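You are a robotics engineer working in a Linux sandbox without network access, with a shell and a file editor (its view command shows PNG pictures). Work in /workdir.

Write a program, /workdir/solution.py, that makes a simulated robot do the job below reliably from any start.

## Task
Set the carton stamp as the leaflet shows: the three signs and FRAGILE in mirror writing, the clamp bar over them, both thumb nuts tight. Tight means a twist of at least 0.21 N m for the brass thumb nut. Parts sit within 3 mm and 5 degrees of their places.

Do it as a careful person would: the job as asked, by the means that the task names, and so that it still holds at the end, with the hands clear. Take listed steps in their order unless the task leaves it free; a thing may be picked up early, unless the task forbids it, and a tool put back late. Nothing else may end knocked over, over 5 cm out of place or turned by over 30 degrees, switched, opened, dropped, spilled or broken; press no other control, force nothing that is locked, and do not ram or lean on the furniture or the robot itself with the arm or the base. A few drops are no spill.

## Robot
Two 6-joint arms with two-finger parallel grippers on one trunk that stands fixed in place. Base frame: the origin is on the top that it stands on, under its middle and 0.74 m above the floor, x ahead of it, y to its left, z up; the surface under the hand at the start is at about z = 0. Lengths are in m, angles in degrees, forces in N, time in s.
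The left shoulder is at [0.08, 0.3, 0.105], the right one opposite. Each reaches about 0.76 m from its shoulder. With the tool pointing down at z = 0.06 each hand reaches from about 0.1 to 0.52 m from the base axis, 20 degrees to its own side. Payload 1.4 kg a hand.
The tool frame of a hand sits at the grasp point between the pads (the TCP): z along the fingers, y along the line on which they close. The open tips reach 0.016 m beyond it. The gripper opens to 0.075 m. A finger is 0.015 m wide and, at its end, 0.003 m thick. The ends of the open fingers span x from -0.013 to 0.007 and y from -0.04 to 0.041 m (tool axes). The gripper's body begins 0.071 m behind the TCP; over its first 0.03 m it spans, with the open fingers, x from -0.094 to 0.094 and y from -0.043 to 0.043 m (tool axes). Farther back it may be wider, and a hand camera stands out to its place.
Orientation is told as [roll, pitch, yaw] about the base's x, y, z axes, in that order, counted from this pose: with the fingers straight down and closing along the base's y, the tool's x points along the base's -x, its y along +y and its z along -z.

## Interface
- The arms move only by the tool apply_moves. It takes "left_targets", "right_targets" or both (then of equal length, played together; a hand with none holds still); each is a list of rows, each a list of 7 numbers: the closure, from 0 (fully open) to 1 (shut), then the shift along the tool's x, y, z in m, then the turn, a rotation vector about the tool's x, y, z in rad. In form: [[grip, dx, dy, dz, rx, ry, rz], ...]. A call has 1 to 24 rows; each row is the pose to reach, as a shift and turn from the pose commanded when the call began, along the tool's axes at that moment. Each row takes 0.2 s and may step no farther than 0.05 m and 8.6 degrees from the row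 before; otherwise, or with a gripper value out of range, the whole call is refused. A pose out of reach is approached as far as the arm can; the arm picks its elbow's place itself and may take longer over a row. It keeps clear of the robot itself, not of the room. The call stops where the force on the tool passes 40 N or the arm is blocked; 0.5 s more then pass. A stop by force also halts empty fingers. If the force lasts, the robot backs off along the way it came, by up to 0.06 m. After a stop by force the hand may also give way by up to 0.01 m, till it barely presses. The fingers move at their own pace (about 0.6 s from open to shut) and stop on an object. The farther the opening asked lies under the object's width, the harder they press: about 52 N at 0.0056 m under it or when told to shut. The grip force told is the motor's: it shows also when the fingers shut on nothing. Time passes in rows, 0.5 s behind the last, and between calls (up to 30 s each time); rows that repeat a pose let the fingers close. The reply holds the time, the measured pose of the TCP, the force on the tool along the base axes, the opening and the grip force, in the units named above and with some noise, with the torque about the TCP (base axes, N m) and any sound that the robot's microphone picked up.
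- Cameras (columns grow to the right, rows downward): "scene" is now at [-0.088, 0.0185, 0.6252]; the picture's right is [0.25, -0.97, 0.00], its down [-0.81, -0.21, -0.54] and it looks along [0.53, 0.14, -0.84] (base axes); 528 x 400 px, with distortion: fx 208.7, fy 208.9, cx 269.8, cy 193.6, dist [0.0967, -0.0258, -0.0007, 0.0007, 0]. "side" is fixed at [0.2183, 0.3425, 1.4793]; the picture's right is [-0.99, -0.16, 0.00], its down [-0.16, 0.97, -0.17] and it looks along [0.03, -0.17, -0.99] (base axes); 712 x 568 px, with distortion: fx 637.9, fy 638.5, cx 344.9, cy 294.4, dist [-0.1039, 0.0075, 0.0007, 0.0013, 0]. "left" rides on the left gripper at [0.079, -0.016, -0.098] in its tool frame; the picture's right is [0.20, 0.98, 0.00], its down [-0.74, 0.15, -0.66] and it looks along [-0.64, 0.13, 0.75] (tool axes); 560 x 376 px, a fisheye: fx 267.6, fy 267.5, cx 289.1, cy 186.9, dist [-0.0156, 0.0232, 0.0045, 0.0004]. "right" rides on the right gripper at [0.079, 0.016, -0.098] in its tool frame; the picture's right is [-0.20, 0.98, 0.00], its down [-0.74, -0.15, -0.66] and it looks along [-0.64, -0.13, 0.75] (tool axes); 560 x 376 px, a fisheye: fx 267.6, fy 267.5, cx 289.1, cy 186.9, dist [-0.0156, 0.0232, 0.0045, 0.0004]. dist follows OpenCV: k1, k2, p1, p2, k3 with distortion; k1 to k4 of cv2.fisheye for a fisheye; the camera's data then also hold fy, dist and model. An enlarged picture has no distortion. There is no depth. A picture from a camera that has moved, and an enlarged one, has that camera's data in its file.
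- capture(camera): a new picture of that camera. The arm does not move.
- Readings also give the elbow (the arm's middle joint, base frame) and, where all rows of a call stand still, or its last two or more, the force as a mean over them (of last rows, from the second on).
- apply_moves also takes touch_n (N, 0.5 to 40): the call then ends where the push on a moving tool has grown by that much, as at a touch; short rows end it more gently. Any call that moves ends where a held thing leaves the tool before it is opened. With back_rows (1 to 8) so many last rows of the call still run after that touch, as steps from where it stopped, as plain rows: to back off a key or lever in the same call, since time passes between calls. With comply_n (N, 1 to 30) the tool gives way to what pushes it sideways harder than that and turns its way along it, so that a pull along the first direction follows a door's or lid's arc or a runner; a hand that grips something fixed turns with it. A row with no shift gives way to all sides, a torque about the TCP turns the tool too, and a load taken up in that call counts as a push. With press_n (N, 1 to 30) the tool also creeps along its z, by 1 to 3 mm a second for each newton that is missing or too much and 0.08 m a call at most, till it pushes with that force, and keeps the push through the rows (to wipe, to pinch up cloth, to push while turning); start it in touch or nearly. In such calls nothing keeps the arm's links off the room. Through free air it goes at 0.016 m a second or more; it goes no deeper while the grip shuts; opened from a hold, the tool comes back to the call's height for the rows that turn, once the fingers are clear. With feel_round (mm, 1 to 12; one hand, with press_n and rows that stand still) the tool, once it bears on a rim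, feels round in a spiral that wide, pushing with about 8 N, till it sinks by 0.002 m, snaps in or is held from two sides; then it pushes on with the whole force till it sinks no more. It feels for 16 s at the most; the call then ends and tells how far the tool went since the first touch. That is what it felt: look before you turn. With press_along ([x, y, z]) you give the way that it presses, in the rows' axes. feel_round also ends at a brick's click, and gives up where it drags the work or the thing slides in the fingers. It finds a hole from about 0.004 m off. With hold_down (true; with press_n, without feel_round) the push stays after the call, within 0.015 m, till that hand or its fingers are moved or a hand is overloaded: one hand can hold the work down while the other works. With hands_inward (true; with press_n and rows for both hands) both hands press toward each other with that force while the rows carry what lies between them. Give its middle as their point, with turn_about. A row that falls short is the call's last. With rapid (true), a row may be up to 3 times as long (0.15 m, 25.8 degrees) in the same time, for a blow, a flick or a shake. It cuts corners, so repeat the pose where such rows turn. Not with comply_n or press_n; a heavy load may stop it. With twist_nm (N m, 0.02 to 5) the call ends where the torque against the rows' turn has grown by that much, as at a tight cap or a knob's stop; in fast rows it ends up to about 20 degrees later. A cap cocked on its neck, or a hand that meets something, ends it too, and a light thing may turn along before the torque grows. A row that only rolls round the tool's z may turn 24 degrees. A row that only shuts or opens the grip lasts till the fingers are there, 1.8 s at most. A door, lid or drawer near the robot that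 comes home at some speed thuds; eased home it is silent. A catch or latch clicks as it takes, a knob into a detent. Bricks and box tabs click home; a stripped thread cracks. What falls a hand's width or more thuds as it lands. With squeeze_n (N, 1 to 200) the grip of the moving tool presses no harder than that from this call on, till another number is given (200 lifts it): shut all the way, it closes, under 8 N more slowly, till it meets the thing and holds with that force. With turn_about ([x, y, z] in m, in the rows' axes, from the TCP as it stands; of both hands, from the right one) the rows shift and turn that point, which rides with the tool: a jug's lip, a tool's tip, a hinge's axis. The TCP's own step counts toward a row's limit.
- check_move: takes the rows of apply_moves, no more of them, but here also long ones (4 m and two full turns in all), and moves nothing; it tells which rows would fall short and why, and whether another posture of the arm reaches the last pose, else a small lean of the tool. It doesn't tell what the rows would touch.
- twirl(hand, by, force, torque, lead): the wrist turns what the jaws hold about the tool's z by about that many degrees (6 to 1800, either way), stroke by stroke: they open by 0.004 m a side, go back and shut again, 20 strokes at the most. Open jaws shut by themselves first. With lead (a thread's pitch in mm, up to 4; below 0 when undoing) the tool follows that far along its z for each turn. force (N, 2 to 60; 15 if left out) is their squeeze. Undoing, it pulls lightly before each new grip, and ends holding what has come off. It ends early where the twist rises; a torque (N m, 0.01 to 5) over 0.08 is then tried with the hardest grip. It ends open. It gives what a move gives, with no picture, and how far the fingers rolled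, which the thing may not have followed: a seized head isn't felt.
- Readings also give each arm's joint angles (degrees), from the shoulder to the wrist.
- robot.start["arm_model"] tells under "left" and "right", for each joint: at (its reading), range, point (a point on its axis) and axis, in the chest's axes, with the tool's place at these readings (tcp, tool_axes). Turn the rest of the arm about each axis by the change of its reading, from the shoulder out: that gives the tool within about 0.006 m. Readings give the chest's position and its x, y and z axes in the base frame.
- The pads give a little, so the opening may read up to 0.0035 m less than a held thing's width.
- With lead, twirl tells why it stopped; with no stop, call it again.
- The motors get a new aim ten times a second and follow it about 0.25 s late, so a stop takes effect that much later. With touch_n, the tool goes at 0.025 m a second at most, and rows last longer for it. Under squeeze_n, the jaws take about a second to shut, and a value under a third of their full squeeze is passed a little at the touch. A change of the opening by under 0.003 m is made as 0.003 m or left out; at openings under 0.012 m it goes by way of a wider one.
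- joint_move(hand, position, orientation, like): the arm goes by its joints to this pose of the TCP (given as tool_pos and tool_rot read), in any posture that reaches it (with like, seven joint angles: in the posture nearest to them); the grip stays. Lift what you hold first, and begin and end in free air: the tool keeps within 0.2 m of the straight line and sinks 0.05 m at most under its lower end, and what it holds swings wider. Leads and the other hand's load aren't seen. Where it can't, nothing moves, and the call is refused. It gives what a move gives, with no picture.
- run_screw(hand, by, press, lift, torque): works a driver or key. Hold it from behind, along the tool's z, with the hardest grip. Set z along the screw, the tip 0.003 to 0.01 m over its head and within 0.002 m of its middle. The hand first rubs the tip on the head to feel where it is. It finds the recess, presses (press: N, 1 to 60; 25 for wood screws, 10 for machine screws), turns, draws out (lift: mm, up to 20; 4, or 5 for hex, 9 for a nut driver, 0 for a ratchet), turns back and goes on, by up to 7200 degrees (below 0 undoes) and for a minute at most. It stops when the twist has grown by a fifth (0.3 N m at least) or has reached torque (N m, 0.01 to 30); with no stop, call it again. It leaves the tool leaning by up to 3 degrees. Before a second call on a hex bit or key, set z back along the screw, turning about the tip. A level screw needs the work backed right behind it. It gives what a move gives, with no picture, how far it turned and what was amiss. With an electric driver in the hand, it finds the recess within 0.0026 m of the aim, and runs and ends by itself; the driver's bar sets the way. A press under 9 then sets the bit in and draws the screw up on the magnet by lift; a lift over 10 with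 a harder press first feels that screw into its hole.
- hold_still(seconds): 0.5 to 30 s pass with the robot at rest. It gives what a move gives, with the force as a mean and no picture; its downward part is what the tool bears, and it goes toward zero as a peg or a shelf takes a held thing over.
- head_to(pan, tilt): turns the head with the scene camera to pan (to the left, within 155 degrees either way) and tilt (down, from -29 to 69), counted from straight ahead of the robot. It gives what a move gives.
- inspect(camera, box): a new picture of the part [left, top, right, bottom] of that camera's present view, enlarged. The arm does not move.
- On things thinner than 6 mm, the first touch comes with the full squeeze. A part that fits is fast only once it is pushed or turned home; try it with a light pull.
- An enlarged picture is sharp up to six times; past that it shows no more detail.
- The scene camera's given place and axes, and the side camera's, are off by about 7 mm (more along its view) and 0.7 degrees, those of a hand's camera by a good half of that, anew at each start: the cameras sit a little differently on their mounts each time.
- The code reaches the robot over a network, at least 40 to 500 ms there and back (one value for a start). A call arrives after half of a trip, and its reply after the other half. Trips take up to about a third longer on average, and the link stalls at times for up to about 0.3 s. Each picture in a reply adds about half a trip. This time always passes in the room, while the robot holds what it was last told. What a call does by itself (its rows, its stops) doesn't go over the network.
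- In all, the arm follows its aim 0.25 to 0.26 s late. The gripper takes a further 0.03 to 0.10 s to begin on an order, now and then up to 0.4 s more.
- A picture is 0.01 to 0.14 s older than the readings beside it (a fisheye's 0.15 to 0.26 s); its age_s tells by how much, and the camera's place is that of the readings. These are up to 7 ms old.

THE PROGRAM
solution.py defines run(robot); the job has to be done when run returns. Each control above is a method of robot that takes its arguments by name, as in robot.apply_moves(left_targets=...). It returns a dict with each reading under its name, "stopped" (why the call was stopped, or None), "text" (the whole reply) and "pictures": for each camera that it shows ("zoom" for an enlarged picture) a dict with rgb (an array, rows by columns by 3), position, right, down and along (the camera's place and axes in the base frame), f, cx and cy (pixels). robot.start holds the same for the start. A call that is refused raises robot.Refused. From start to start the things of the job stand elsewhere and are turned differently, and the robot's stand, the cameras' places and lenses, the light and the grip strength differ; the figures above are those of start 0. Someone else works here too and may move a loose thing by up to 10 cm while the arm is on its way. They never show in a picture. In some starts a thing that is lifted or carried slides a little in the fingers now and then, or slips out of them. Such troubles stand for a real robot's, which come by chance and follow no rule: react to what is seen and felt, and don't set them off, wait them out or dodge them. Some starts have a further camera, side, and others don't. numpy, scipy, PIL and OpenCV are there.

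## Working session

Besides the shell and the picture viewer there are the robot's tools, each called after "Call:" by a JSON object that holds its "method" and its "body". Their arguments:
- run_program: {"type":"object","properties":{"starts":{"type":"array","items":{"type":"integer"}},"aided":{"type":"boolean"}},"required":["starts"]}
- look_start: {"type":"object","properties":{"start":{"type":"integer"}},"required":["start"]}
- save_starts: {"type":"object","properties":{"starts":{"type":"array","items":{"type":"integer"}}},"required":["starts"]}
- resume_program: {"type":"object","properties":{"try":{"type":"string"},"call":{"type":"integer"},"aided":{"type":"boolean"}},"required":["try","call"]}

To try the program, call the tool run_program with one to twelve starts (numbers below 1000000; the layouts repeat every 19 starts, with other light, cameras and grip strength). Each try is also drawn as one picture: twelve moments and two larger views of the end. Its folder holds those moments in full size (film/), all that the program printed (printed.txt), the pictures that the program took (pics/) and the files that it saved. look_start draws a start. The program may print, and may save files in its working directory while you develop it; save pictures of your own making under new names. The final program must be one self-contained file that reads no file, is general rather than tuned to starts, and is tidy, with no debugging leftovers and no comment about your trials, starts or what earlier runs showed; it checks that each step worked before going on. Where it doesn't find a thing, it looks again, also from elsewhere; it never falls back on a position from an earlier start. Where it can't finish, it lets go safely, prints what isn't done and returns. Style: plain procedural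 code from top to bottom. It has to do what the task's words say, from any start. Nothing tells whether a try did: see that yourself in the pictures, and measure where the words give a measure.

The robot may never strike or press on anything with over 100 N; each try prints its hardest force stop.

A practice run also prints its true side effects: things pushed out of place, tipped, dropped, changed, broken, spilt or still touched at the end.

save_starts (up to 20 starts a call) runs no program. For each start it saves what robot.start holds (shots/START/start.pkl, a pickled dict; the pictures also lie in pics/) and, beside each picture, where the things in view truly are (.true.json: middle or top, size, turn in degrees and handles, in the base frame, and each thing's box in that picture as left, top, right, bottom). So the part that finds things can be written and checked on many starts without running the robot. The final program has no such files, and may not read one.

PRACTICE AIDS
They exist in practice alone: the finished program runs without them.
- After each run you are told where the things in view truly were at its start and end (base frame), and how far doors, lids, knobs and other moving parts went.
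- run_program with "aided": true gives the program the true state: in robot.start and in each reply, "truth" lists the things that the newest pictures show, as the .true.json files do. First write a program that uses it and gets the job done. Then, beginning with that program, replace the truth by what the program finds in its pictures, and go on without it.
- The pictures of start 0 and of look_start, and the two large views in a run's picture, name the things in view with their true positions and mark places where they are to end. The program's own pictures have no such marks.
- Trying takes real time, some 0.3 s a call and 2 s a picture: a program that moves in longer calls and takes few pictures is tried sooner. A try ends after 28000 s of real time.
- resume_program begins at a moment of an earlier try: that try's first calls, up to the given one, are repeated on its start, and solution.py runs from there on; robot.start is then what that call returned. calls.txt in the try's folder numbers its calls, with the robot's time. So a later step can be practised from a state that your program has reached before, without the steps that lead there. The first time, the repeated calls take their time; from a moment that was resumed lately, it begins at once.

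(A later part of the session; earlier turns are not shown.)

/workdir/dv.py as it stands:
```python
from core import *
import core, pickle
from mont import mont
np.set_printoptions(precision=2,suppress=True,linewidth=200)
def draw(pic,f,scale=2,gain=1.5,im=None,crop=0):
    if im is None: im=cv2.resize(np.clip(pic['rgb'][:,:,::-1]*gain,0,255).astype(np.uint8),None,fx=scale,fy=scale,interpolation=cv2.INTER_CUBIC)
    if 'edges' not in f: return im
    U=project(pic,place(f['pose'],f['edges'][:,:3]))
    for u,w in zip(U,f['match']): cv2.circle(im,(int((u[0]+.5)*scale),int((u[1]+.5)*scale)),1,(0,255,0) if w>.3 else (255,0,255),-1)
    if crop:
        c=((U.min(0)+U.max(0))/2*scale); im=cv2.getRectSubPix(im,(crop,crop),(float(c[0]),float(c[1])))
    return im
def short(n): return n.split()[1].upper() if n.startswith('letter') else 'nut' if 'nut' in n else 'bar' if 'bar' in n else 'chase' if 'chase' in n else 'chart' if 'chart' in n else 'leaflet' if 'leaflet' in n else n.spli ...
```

```bash
cd /workdir && ls && wc -l src/*.py && cat build.sh && cat solution.py xp.py
```

```text
__pycache__
blk1.py
blk2.py
blk3.py
blk4.py
build.sh
ch1.py
core.py
dev_truth.py
dv.py
exlib.py
fit.py
geo.py
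km.py
m1.py
m2.py
m3.py
m4.py
m5.py
m6.py
m7.py
m8.py
m9.py
mont.py
pics
runs
shots
solution.py
src
start0
t1.py
t2.py
v
xp.py
   20 src/p1_head.py
  291 src/p2_math.py
   41 src/p3_shapes.py
  135 src/p4_models.py
  150 src/p5_arm.py
  151 src/p6_find.py
   68 src/p7_see.py
  159 src/p8_plan.py
  127 src/p9_survey.py
  158 src/pa_grasp.py
  224 src/pb_steps.py
   16 src/pz_run.py
 1540 total
#!/bin/sh
cd /workdir && python3 - <<'P'
import glob
open('core.py','w').write('\n'.join(open(f).read().rstrip('\n')+'\n\n' for f in sorted(glob.glob('src/p*.py'))).rstrip('\n')+'\n')
P
import sys; sys.path.insert(0,'/workdir')
from xp import *
def run(robot):
    w=new_world(robot); survey(w,'chase'); print({k:(v[:2,3]*1e3).round().tolist() for k,v in w['parts'].items()})
    w['back']=w['chase'][0,3]+.135
    for a in w['arms']: print(calibrate(w,a))
    for n in [*SIGNS,*WORD,'bar']:
        if n=='bar': mark(w,'bar')
        if set_part(w,n): w['done'].append(n)
    mark(w,'nuts'); print(w['done'])
from dv import *
import core
def setup(robot,which=(0,1)):
    from dev_truth import truth
    import os
    i=int(os.getcwd().split('start')[-1])%19; parts={}; nuts=list(NUTS)
    for t in truth(i):
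        n=short(t['name'])
        if n in('chart','leaflet','chase'): continue
        parts[nuts.pop(0) if n=='nut' else n]=flat_pose(*t['centre'][:2],t['yaw']+90)
    w=dict(parts=parts,chase=flat_pose(.327,parts['P'][1,3]-.294),back=.462,done=[],arms=[new_arm(robot,'left',1),new_arm(robot,'right',-1)],studs=dict(zip(NUTS,(0,1) if parts[NUTS[0]][1,3]>parts[NUTS[1]][1,3] else (1,0))))
    for k in which: print(calibrate(w,w['arms'][k]))
    return w
V=lambda T:(to_vector(T)*[1e3,1e3,1e3,57.3,57.3,57.3]).round(1)
def pick(w,name):
    g,to=plan_move(w,name,goals_of(w,name)); arm=g['arm']; take_turn(w,arm); arm['held']=None
    print('plan',name,arm['name'],g['yaw'],g['lean'],to[:3,3],w['parts'][name][:2,3])
    arm['opening']=min(g['opening']+.02,.075); approach(w,arm,raised(w['parts'][name]@g['tool'],.055))
    look_at_part(w,arm,name); T=w['parts'][name]@g['tool']; arm['opening']=g['opening']
    approach(w,arm,T,.045); print('at grasp',V(inv(T)@where(arm)))
    held=inv(g['tool']); set_grip(arm,0); print('width',arm['width'],arm['reply'][arm['name']+'_grip_force'])
    rise(arm,CARRY_Z); arm['held']=measure_held(arm,name,held); arm['holds']=name
    return g,arm,to
def dump(w,f='state.pkl'):
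    strip=lambda d:{k:v for k,v in d.items() if k not in('robot','grasp','reply')}
    pickle.dump(dict(strip(w),arms=[strip(a) for a in w['arms']]),open(f,'wb'))
def undump(robot,f):
    w=pickle.load(open(f,'rb')); w['robot']=robot
    for a in w['arms']: a['robot']=robot; a['reply']=robot.start
    return w
def mark(w,tag):
    w['robot'].hold_still(seconds=.5); dump(w,f'state_{tag}.pkl')
```

```bash
cd /workdir && cat src/p1_head.py src/p2_math.py src/p3_shapes.py src/p4_models.py
```

```text
"""Sets the carton stamp: three signs, FRAGILE, the clamp bar and two thumb nuts.

The head camera finds the parts. Each arm measures its own errors against the type chase, and
every grasp and every insertion is aimed with the hand camera by fitting the part's known shape
to the edges in the picture. Lengths are in m and angles in degrees unless said otherwise.
"""
import functools
import itertools
import math

import cv2
import numpy as np
from numpy.linalg import inv, norm
from scipy.ndimage import gaussian_filter
from scipy.optimize import least_squares
from scipy.spatial import ConvexHull
from scipy.spatial.transform import Rotation

MM = 0.001

# ---------------------------------------------------------------- poses and cameras


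def turn(axis, degrees):
    """Rotation matrix about the axis "x", "y" or "z"."""
    return cv2.Rodrigues(np.eye(3)["xyz".index(axis)] * np.radians(degrees))[0]


def pose(position=(0, 0, 0), rotation=np.eye(3)):
    frame = np.eye(4)
    frame[:3, :3] = rotation
    frame[:3, 3] = position
    return frame


def flat_pose(x, y, yaw=0.0, z=0.0):
    return pose((x, y, z), turn("z", yaw))


def yaw_of(frame):
    return np.degrees(np.arctan2(frame[1, 0] - frame[0, 1], frame[0, 0] + frame[1, 1]))


def tilt_of(frame):
    return np.degrees(np.arccos(np.clip(frame[2, 2], -1, 1)))


def wrap(degrees, period=360):
    return (degrees + period / 2) % period - period / 2


def raised(frame, height):
    return pose((0, 0, height)) @ frame


def from_vector(vector):
    """Pose from a shift and a rotation vector in rad."""
    return pose(vector[:3], cv2.Rodrigues(np.array(vector[3:], float))[0])


def to_vector(frame):
    return np.r_[frame[:3, 3], Rotation.from_matrix(frame[:3, :3]).as_rotvec()]


def place(frame, points):
    return np.asarray(points) @ frame[:3, :3].T + frame[:3, 3]


def unit(vectors):
    return vectors / (norm(vectors, axis=-1, keepdims=True) + 1e-12)


def camera_pose(picture):
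    """The camera's pose in the base frame as the robot tells it."""
    axes = np.array([picture["right"], picture["down"], picture["along"]]).T
    return pose(picture["position"], Rotation.from_matrix(axes).as_matrix())


def project(picture, points):
    """Pixels of points that are given in the camera's frame."""
    x, y, z = points[..., 0], points[..., 1], points[..., 2]
    if picture.get("model") == "fisheye":
        k = picture["dist"]
        radius = np.hypot(x, y) + 1e-12
        angle = np.arctan2(radius, z)
        a2 = angle * angle
        scale = angle * (1 + a2 * (k[0] + a2 * (k[1] + a2 * (k[2] + a2 * k[3])))) / radius
        a, b = x * scale, y * scale
    else:
        a, b = x / np.maximum(z, 1e-4), y / np.maximum(z, 1e-4)
        if picture.get("model") == "radial":
            k = picture["dist"]
            r2 = np.minimum(a * a + b * b, 3.5)
            scale = 1 + r2 * (k[0] + r2 * (k[1] + r2 * k[4]))
            a, b = (a * scale + 2 * k[2] * a * b + k[3] * (r2 + 2 * a * a),
                    b * scale + k[2] * (r2 + 2 * b * b) + 2 * k[3] * a * b)
    return np.stack([picture["f"] * a + picture["cx"],
                     picture.get("fy", picture["f"]) * b + picture["cy"]], -1)


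def in_picture(picture, pixels, border=3):
    height, width = picture["rgb"].shape[:2]
    u, v = pixels[..., 0], pixels[..., 1]
    inside = (u > border) & (v > border) & (u < width - 1 - border) & (v < height - 1 - border)
    if picture.get("model") == "fisheye":
        inside &= np.hypot(u - picture["cx"], v - picture["cy"]) < 1.04 * picture["f"]
    return inside


def smoothed(picture):
    if "smooth" not in picture:
        sigma = 0.7 if "model" in picture else 1.0
        picture["smooth"] = cv2.GaussianBlur(picture["rgb"].astype(np.float32), (0, 0), sigma)
    return picture["smooth"]


def sample(image, pixels):
    pixels = np.clip(pixels, -10, 10000).astype(np.float32)
    return cv2.remap(image, pixels[..., 0], pixels[..., 1], cv2.INTER_LINEAR,
                     borderMode=cv2.BORDER_REPLICATE)


# ---------------------------------------------------------------- fitting shapes to edges
# An edge point is a row: place (3), tangent (3), outward direction (3), the mix of red, green
# and blue that grows outward across the edge (3; zeros for any change), and a weight.

ANY = (0, 0, 0)
BRIGHTER = (0.2, 0.4, 0.4)
DARKER = (-0.33, -0.33, -0.33)
LESS_RED = (-0.3, 1.0, 0.0)
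LESS_YELLOW = (-1.2, 0.0, 1.4)


def line_edges(start, end, outward, colour, step, trim=0.0, weight=1.0):
    start, end = np.array(start, float), np.array(end, float)
    length = norm(end - start)
    count = max(round((length - 2 * trim) / step), 1)
    along = trim + (np.arange(count) + 0.5) / count * (length - 2 * trim)
    tangent = (end - start) / length
    rest = np.r_[tangent, outward, colour, weight]
    return np.c_[start + along[:, None] * tangent, np.tile(rest, (count, 1))]


def rectangle_edges(centre, half_x, half_y, colour, step, trim, weight=1.0):
    x, y = np.array([half_x, 0, 0]), np.array([0, half_y, 0])
    return np.vstack([line_edges(centre + out - side, centre + out + side, unit(out), colour, step,
                                 trim, weight) for out, side in ((x, y), (-x, y), (y, x), (-y, x))])


def circle_edges(centre, radius, colour, count, weight=1.0):
    angles = np.arange(count) * 2 * np.pi / count
    outward = np.c_[np.cos(angles), np.sin(angles), 0 * angles]
    tangent = np.c_[-outward[:, 1], outward[:, 0], 0 * angles]
    rest = np.tile(np.r_[colour, weight], (count, 1))
    return np.c_[centre + radius * outward, tangent, outward, rest]


def box_edges(half, low, high, rounding, eye, colour, step, creases=False, weight=1.0):
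    """The outline of a box with rounded edges as seen from eye, on request with its creases."""
    middle = np.array([0, 0, (low + high) / 2])
    core = np.r_[half, (high - low) / 2] - rounding
    found = []
    for a, b, c in ((0, 1, 2), (1, 0, 2), (2, 0, 1)):
        for sign_b, sign_c in itertools.product((-1, 1), repeat=2):
            tangent, face_b, face_c = np.eye(3)[a], np.eye(3)[b] * sign_b, np.eye(3)[c] * sign_c
            centre = middle + face_b * core[b] + face_c * core[c]
            facing = [(eye - centre) @ face > 0 for face in (face_b, face_c)]
            if facing[0] != facing[1]:
                bulge = unit(np.cross(tangent, eye - centre))
                bulge *= np.sign(bulge @ (face_b + face_c))
                outward, mix = bulge, colour
            elif facing[0] and creases:
                bulge, outward, mix = unit(face_b + face_c), face_b - face_c, ANY
            else:
                continue
            centre = centre + bulge * rounding
            found.append(line_edges(centre - tangent * core[a], centre + tangent * core[a], outward,
                                    mix, step, 0.5 * MM, weight))
    return np.vstack(found)


def outline_edges(corners, eye, colour, step, trim=0.0, weight=1.0):
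    """The outline of a convex solid as seen from eye."""
    hull = ConvexHull(corners)
    facing = hull.equations @ np.r_[eye, 1] > 0
    found = [np.zeros((0, 13))]
    for face, side in zip(*np.nonzero(facing[:, None] & ~facing[hull.neighbors])):
        start, end = corners[np.delete(hull.simplices[face], side)]
        outward = unit(np.cross(end - start, eye - start))
        outward *= np.sign(outward @ (start - corners.mean(0)))
        found.append(line_edges(start, end, outward, colour, step, trim, weight))
    return np.vstack(found)


def moved_edges(frame, edges):
    rotation = frame[:3, :3].T
    return np.c_[place(frame, edges[:, :3]), edges[:, 3:6] @ rotation, edges[:, 6:9] @ rotation,
                 edges[:, 9:]]


def box_corners(low, high):
    return np.array(list(itertools.product(*zip(low, high))), float)


def hidden(points, eye, solids):
    """Which points lie behind or in one of the convex solids, each given by its corners."""
    behind = np.zeros(len(points), bool)
    for corners in solids:
        planes = ConvexHull(corners).equations
        start = points @ planes[:, :3].T + planes[:, 3]
        rate = (eye - points) @ planes[:, :3].T
        meet = -start / np.where(abs(rate) < 1e-12, 1e-12, rate)
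        enter = np.where(rate < 0, meet, 0).max(1)
        leave = np.where(rate >= 0, meet, 1).min(1)
        behind |= np.maximum(enter, 0) < np.minimum(leave, 1)
    return behind


def edge_pixels(picture, edges):
    """Pixels, tangents and outward normals of edges that are given in the camera's frame."""
    pixels = project(picture, edges[:, :3])
    tangents = unit(project(picture, edges[:, :3] + 1e-4 * edges[:, 3:6]) - pixels)
    outward = project(picture, edges[:, :3] + 1e-4 * edges[:, 6:9]) - pixels
    normals = np.c_[tangents[:, 1], -tangents[:, 0]]
    normals[(normals * outward).sum(1) < 0] *= -1
    return pixels, tangents, normals


def edge_strength(change, level, colour):
    """Relative change of colour per pixel, of the kind that each edge point expects."""
    wanted = (change * colour).sum(-1)
    return np.where(colour.any(-1), wanted, norm(change, axis=-1) * 0.58) / (level + 12)


def fit_shape(picture, shape, start, spread, reaches, solids=(), pivot=None, guess=None, faint=0.06):
    """Fits a shape to the edges in a picture.

    shape(eye) gives the edge points seen from eye. start is the expected pose in the camera's
    frame and spread its uncertainty (3 shifts in m, 3 turns in degrees) about the pivot frame.
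    Each of reaches is one search across the edges, in pixels. solids hide what lies behind them.
    The result holds the pose, the share of the edge points that were met, and their number.
    """
    pivot = start if pivot is None else pivot
    local = inv(pivot) @ start
    spread = np.maximum(np.r_[spread[:3], np.radians(spread[3:])], 1e-6)
    state = np.zeros(6) if guess is None else to_vector(inv(pivot) @ guess @ inv(local))
    image = smoothed(picture)
    result = dict(pose=start, share=0.0, met=0.0)
    for reach in reaches:
        frame = pivot @ from_vector(state) @ local
        edges = shape(inv(frame)[:3, 3])
        seen = moved_edges(frame, edges)
        usable = in_picture(picture, project(picture, seen[:, :3]))
        usable &= ~hidden(seen[:, :3], np.zeros(3), solids)
        if usable.sum() < 8:
            return result
        edges, seen = edges[usable], seen[usable]
        pixels, tangents, normals = edge_pixels(picture, seen)
        offsets = np.arange(-reach - 1.5, reach + 1.6, 0.5)
        across = pixels[:, None] + offsets[:, None] * normals[:, None]
        profile = sum(sample(image, across + k * tangents[:, None]) for k in range(-2, 3)) / 5
        level = profile[:, 2:-2].mean(-1)
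        strength = edge_strength((profile[:, 4:] - profile[:, :-4]) / 2, level, edges[:, None, 9:12])
        slope = strength * (level + 12)
        before, here, after = slope[:, :-2], slope[:, 1:-1], slope[:, 2:]
        peaks = (here >= before) & (here > after) & (here > 0)
        places = offsets[3:-3] + 0.25 * (before - after) / np.minimum(before - 2 * here + after, -1e-6)
        quality = np.where(peaks, np.tanh(strength[:, 1:-1] / faint) ** 2, 0)
        points, index = place(local, edges[:, :3]), np.arange(len(edges))
        for width in np.maximum(reach * np.array([0.6, 0.4, 0.3, 0.25]), 0.6):
            shifts = [((project(picture, place(pivot @ from_vector(state + nudge), points)) - pixels)
                       * normals).sum(1) for nudge in np.r_[np.zeros((1, 6)), 1e-5 * np.eye(6)]]
            jacobian = (np.array(shifts[1:]) - shifts[0]).T / 1e-5
            misses = places - shifts[0][:, None]
            matches = quality * np.exp(-0.5 * (misses / width) ** 2)
            best = matches.argmax(1)
            miss, match = misses[index, best], matches[index, best]
            weights = match * edges[:, 12] / max(width, 1.0) ** 2 / 2
            information = jacobian.T @ (jacobian * weights[:, None]) + np.diag(spread ** -2)
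            state = state + np.linalg.solve(information, jacobian.T @ (weights * miss) - state / spread ** 2)
        met = match @ edges[:, 12]
        result = dict(pose=pivot @ from_vector(state) @ local, share=met / edges[:, 12].sum(), met=met,
                      edges=edges, match=match, miss=miss, information=information)
    return result


def likely_turns(picture, edges, reach, count):
    """The turns of the camera that best lay edges (in its frame) on the picture's edges."""
    pixels, _, normals = edge_pixels(picture, edges)
    image = cv2.GaussianBlur(smoothed(picture), (0, 0), 1.3)
    rows, columns = np.indices(image.shape[:2])
    valid = in_picture(picture, np.dstack([columns, rows]))[..., None]
    level = image.mean(-1, keepdims=True) + 12
    border = ((2 * reach + 2,) * 2,) * 2 + ((0, 0),)
    by_u, by_v = (np.pad(cv2.Sobel(image, cv2.CV_32F, *order) / 8 * valid / level, border)
                  for order in ((1, 0), (0, 1)))
    size = 2 * reach + 1
    votes = np.zeros((size, size), np.float32)
    near = ((pixels > -reach) & (pixels < np.array(image.shape[1::-1]) + reach)).all(1)
    for (u, v), normal, edge in zip(np.round(pixels[near]).astype(int) + reach + 2,
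                                    normals[near].astype(np.float32), edges[near].astype(np.float32)):
        change = by_u[v:v + size, u:u + size] * normal[0] + by_v[v:v + size, u:u + size] * normal[1]
        strength = change @ edge[9:12] if edge[9:12].any() else abs(change[..., 1])
        votes += edge[12] * np.clip(strength, -0.025, 0.05)
    turns = []
    for _ in range(count):
        v, u = np.unravel_index(votes.argmax(), votes.shape)
        cv2.circle(votes, (int(u), int(v)), 6, -1e9, -1)
        turns.append(from_vector(np.array([0, 0, 0, reach - v, u - reach, 0]) / picture["f"]))
    return turns

# ---------------------------------------------------------------- the parts

# Outlines of the red faces in mm (right, up) as seen from above; holes run clockwise.
GLYPHS = {
    "F": [[(6.5, 9), (-6.6, 9), (-6.6, 5.7), (3.2, 5.7), (3.2, 1.65), (-4.6, 1.65), (-4.6, -1.65), (3.2, -1.65), (3.2, -9), (6.5, -9)]],
    "R": [[(6.6,9),(-0.4,9),(-2.6,8.6),(-4.4,7.6),(-6.0,6.1),(-6.9,4.3),(-6.9,2.6),(-6.2,0.7),(-4.9,-0.8),(-3.1,-1.7),(-6.9,-7.7),(-4.2,-9.4),(0.3,-2.2),(3.4,-2.2),(3.4,-9),(6.6,-9)],
          [(3.4,1.1),(-0.4,1.1),(-2.4,1.7),(-3.5,2.9),(-3.5,4.0),(-2.3,5.2),(-0.4,5.7),(3.4,5.7)]],
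    "A": [[(1.5,9.4),(-1.5,9.4),(-7.5,-8.2),(-4.4,-9.2),(-2.9,-4.4),(2.9,-4.4),(4.4,-9.2),(7.5,-8.2)],[(1.75,-1.1),(-1.75,-1.1),(0,4.5)]],
    "G": [[(-5.8,5.9),(-3.6,3.6),(-1.6,5.3),(0,5.7),(1.6,5.2),(3.1,3.6),(3.9,1.2),(3.9,-1.2),(3.1,-3.6),(1.6,-5.2),(0,-5.7),(-1.5,-5.2),(-2.8,-3.8),(-3.6,-1.9),(0,-1.9),(0,1.4),(-6.9,1.4),(-6.7,-2.7),(-5.8,-5.3),(-4.2,-7.3),(-2.2,-8.6),(0,-8.9),(2.2,-8.6),(4.2,-7.4),(5.8,-5.4),(6.8,-2.8),(7.1,0),(6.8,2.8),(5.8,5.4),(4.2,7.4),(2.2,8.6),(0,9),(-2,8.7),(-4,7.7)]],
    "I": [[(4.1,9),(-4.1,9),(-4.1,5.7),(-1.65,5.7),(-1.65,-5.7),(-4.1,-5.7),(-4.1,-9),(4.1,-9),(4.1,-5.7),(1.65,-5.7),(1.65,5.7),(4.1,5.7)]],
    "L": [[(6.5,9),(3.2,9),(3.2,-5.7),(-6.6,-5.7),(-6.6,-9),(6.5,-9)]],
    "E": [[(6.5,9),(-6.6,9),(-6.6,5.7),(3.2,5.7),(3.2,1.65),(-4.6,1.65),(-4.6,-1.65),(3.2,-1.65),(3.2,-5.7),(-6.6,-5.7),(-6.6,-9),(6.5,-9)]],
    "K": [[(6.1,9),(2.8,9),(2.8,2.1),(-5.5,9.4),(-7.6,6.9),(0,0.1),(-7.6,-6.9),(-5.5,-9.4),(2.8,-2.1),(2.8,-9),(6.1,-9)]],
    "P": [[(6.5,9),(-1.1,9),(-3.2,8.6),(-5.0,7.6),(-6.5,6.0),(-7.3,4.3),(-7.3,2.6),(-6.6,0.8),(-5.1,-0.8),(-3.2,-1.8),(-1.1,-2.2),(3.2,-2.2),(3.2,-9),(6.5,-9)],
          [(3.2,1.1),(-1,1.1),(-2.8,1.7),(-4,2.9),(-4,4),(-2.8,5.2),(-1,5.7),(3.2,5.7)]],
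    "glass": [[(7.5,15),(-7.5,15),(-7.5,6.5),(-7.1,3.4),(-5.8,0.5),(-3.9,-1.6),(-1.5,-2.7),(-1.5,-10.5),(-7.5,-15),(7.5,-15),(1.5,-10.5),(1.5,-2.7),(3.9,-1.6),(5.8,0.5),(7.1,3.4),(7.5,6.5)]],
    "umbrella": [[(15,2),(14.3,5.7),(12.1,9.1),(8.8,11.7),(5.1,13.3),(1.5,13.9),(1.4,15.7),(0,16.5),(-1.4,15.7),(-1.5,13.9),(-5.1,13.3),(-8.8,11.7),(-12.1,9.1),(-14.3,5.7),(-15,2),(-1.5,2),(-1.5,-10),(-0.7,-12.7),(1.3,-14.4),(3.8,-14.9),(6.3,-14.3),(8.2,-12.4),(8.9,-9.6),(7.4,-8.3),(6,-9.4),(5.3,-11.2),(3.8,-11.9),(2.2,-11.3),(1.5,-9.8),(1.5,2)]],
    "arrows": [[(-7.5,15),(-13.5,4),(-9.75,4),(-9.75,-9),(-5.25,-9),(-5.25,4),(-1.5,4)],[(7.5,15),(1.5,4),(5.25,4),(5.25,-9),(9.75,-9),(9.75,4),(13.5,4)],[(14,-11.5),(-14,-11.5),(-14,-15),(14,-15)]],
}
SIGNS = ("glass", "umbrella", "arrows")
WORD = "FRAGILE"

# A block's frame: x toward the top of its glyph, y to the left, z up from its sole.
SHOULDER_Z, FACE_Z, GLYPH_Z, FOOT_ROUND = 9.5 * MM, 25 * MM, 28 * MM, 1.5 * MM

# The chase's frame: x from the letters toward the signs, y to the left, z up from its sole.
CHASE_HALF, PLATE_Z, FLOOR_Z, STUD_Z = np.array([59, 150]) * MM, 14 * MM, 5 * MM, 31 * MM
POCKETS = {name: flat_pose(26.05 * MM, (1 - i) * 58 * MM, 0, FLOOR_Z) for i, name in enumerate(SIGNS)}
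POCKETS.update({name: flat_pose(-33.07 * MM, (i - 3) * 25.4 * MM, 0, FLOOR_Z)
                for i, name in enumerate(WORD)})
STUDS = np.array([(-7, 128.5, 0), (-7, -128.5, 0)]) * MM
THREAD_PITCH = 1.25

# The bar's frame: y along it, z up from its sole. The nut's frame: z up from its sole.
BAR_HALF, BAR_Z, KNOB_RADIUS, KNOB_Z = np.array([14, 143]) * MM, 6 * MM, 8 * MM, 17 * MM
NUT_RADIUS, NUT_Z = 14 * MM, 11 * MM
NUTS = ("first nut", "second nut")

# Sections of a finger in the tool frame, in mm: z, least x, greatest x, thickness.
FINGER = ((15.7, -4.4, 6.5, 2.9), (-10, -30, 6.5, 7.4), (-58, -85, 9, 27))
TIPS = np.array([1, 0, 16]) * MM
# ---------------------------------------------------------------- the parts' edges


def block_size(name):
    """Half the length and width of the block's foot, and half the length of its top."""
    return np.array((22, 20, 18) if name in SIGNS else (15, 11, 11)) * MM


def glyph_loops(name):
    return [np.array([(up, -right) for right, up in loop]) * MM for loop in GLYPHS[name]]


def glyph_covers(name, points):
    """Which points of the block's xy plane lie on the glyph."""
    inside = np.zeros(len(points), bool)
    x, y = points[:, :1], points[:, 1:2]
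    for loop in glyph_loops(name):
        (x0, y0), (x1, y1) = loop.T, np.roll(loop, -1, 0).T
        crossing = ((y0 > y) != (y1 > y)) & (x < x0 + (y - y0) * (x1 - x0) / (y1 - y0 + 1e-12))
        inside ^= crossing.sum(1) % 2 == 1
    return inside


def behind_glyph(name, points, eye):
    covered = np.zeros(len(points), bool)
    for z in np.linspace(FACE_Z, GLYPH_Z, 4):
        share = (z - points[:, 2:]) / (eye[2] - points[:, 2:])
        covered |= glyph_covers(name, points + share * (eye - points))
    return covered


def block_edges(name, eye, body=1.0):
    """The outline of the raised glyph and, with the weight body, the edges of the wood."""
    half_x, half_y, top_x = block_size(name)
    step = 1.5 * MM if name in SIGNS else 1.0 * MM
    found = []
    for loop in glyph_loops(name):
        for start, end in zip(loop, np.roll(loop, -1, 0)):
            outward = unit(np.array([end[1] - start[1], start[0] - end[0], 0]))
            z = FACE_Z if (eye[:2] - start) @ outward[:2] > 0 else GLYPH_Z
            found.append(line_edges((*start, z), (*end, z), outward, LESS_RED, step, 0.25 * MM))
    edges = np.vstack(found)
    edges = edges[~behind_glyph(name, edges[:, :3] + 0.5 * MM * edges[:, 6:9], eye)]
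    if eye[2] < GLYPH_Z:
        edges = edges[:0]
    if not body:
        return edges
    foot = box_edges((half_x, half_y), 0, SHOULDER_Z, FOOT_ROUND, eye, LESS_YELLOW, step, weight=body)
    top_solid = box_corners((-top_x - 0.3 * MM, -half_y - 0.3 * MM, SHOULDER_Z - 2 * MM),
                            (top_x + 0.3 * MM, half_y + 0.3 * MM, FACE_Z + MM))
    top = box_edges((top_x, half_y), 0, FACE_Z, 0.3 * MM, eye, LESS_YELLOW, step, True, body)
    wood = np.vstack([foot[~hidden(foot[:, :3], eye, [top_solid])], top[top[:, 2] > SHOULDER_Z + MM]])
    return np.vstack([edges, wood[~behind_glyph(name, wood[:, :3], eye)]])


def prism(radius, low, high, count, centre=(0, 0, 0)):
    angles = (np.arange(count) + 0.5) * 2 * np.pi / count
    return centre + np.array([(radius * np.cos(a), radius * np.sin(a), z)
                              for a in angles for z in (low, high)])


def part_box(name):
    """The lowest and the highest corner of the box round a part."""
    if name in GLYPHS:
        half, height = block_size(name)[:2], GLYPH_Z
    else:
        half, height = {"bar": (BAR_HALF, BAR_Z), "chase": (CHASE_HALF, PLATE_Z)}.get(
            name, (np.full(2, NUT_RADIUS), NUT_Z))
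    return np.r_[-half, 0], np.r_[half, height]


def part_solids(name):
    """Convex solids that together cover a part."""
    if name in NUTS:
        return [prism(NUT_RADIUS, 0, NUT_Z, 12)]
    knob = [prism(KNOB_RADIUS, BAR_Z, KNOB_Z, 12)] if name == "bar" else []
    return [box_corners(*part_box(name))] + knob


def nut_edges(eye):
    outline = outline_edges(prism(NUT_RADIUS, 0, NUT_Z, 12), eye, LESS_YELLOW, MM, 0.3 * MM)
    return np.vstack([outline, circle_edges((0, 0, NUT_Z), 4.3 * MM, ANY, 24)])


def bar_edges(eye):
    knob = prism(KNOB_RADIUS, BAR_Z, KNOB_Z - 0.5 * MM, 24)
    flat = box_edges(BAR_HALF, 0, BAR_Z, 0, eye, ANY, 3 * MM, True)
    holes = [circle_edges((0, y, BAR_Z), 4.75 * MM, ANY, 24) for y in STUDS[:, 1]]
    return np.vstack([flat[~hidden(flat[:, :3], eye, [knob])], *holes,
                      outline_edges(knob, eye, BRIGHTER, MM)])


def chase_edges(eye, filled=(), covers=()):
    """The rims of the empty pockets, the plate's edges and the glyphs that are set."""
    top = np.array([0, 0, PLATE_Z])
    found = [rectangle_edges(top, *CHASE_HALF, ANY, 4 * MM, 8 * MM, 0.6)]
    solids = [prism(5 * MM, PLATE_Z, STUD_Z, 6, stud) for stud in STUDS] + list(covers)
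    for name, pocket in POCKETS.items():
        half_x, half_y, top_x = block_size(name)
        if name in filled:
            glyph = moved_edges(pocket, block_edges(name, place(inv(pocket), eye), 0))[::2]
            glyph[:, 12] = 0.4
            found.append(glyph)
            solids.append(place(pocket, box_corners((-top_x - MM, -half_y - MM, 0),
                                                    (top_x + MM, half_y + MM, FACE_Z - 0.1 * MM))))
        else:
            found.append(rectangle_edges(np.r_[pocket[:2, 3], PLATE_Z], half_x + 0.25 * MM,
                                         half_y + 0.25 * MM, BRIGHTER, 3 * MM, 1.5 * MM))
    edges = np.vstack(found)
    return edges[~hidden(edges[:, :3], eye, solids)]


def part_edges(name, eye):
    if name in GLYPHS:
        return block_edges(name, eye)
    return bar_edges(eye) if name == "bar" else nut_edges(eye)


def finger_corners(opening, sections, swell=0.0):
    """Both fingers in the tool frame, from sections (z, least x, greatest x, thickness) in mm."""
    corners = np.array([(x, y, z + swell) for z, low, high, thickness in sections
                        for x in (low - swell, high + swell) for y in (0.3 - swell, thickness + swell)])
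    return [(corners * MM + (0, opening / 2, 0)) * (1, sign, 1) for sign in (1, -1)]


def fingertip_edges(opening, eye):
    edges = np.vstack([outline_edges(corners, eye, BRIGHTER, 0.7 * MM, 0.3 * MM)
                       for corners in finger_corners(opening, FINGER[:2])])
    return edges[edges[:, 2] > -7 * MM]


def hand_solids(opening):
    """What the hand hides from its own camera, in the tool frame."""
    body = box_corners((-0.1, -0.09, -0.1), (0.022, 0.09, -0.056))
    return (finger_corners(opening, FINGER[:2], 0.7) + finger_corners(opening, FINGER[1:], 1.5) + [body])
```

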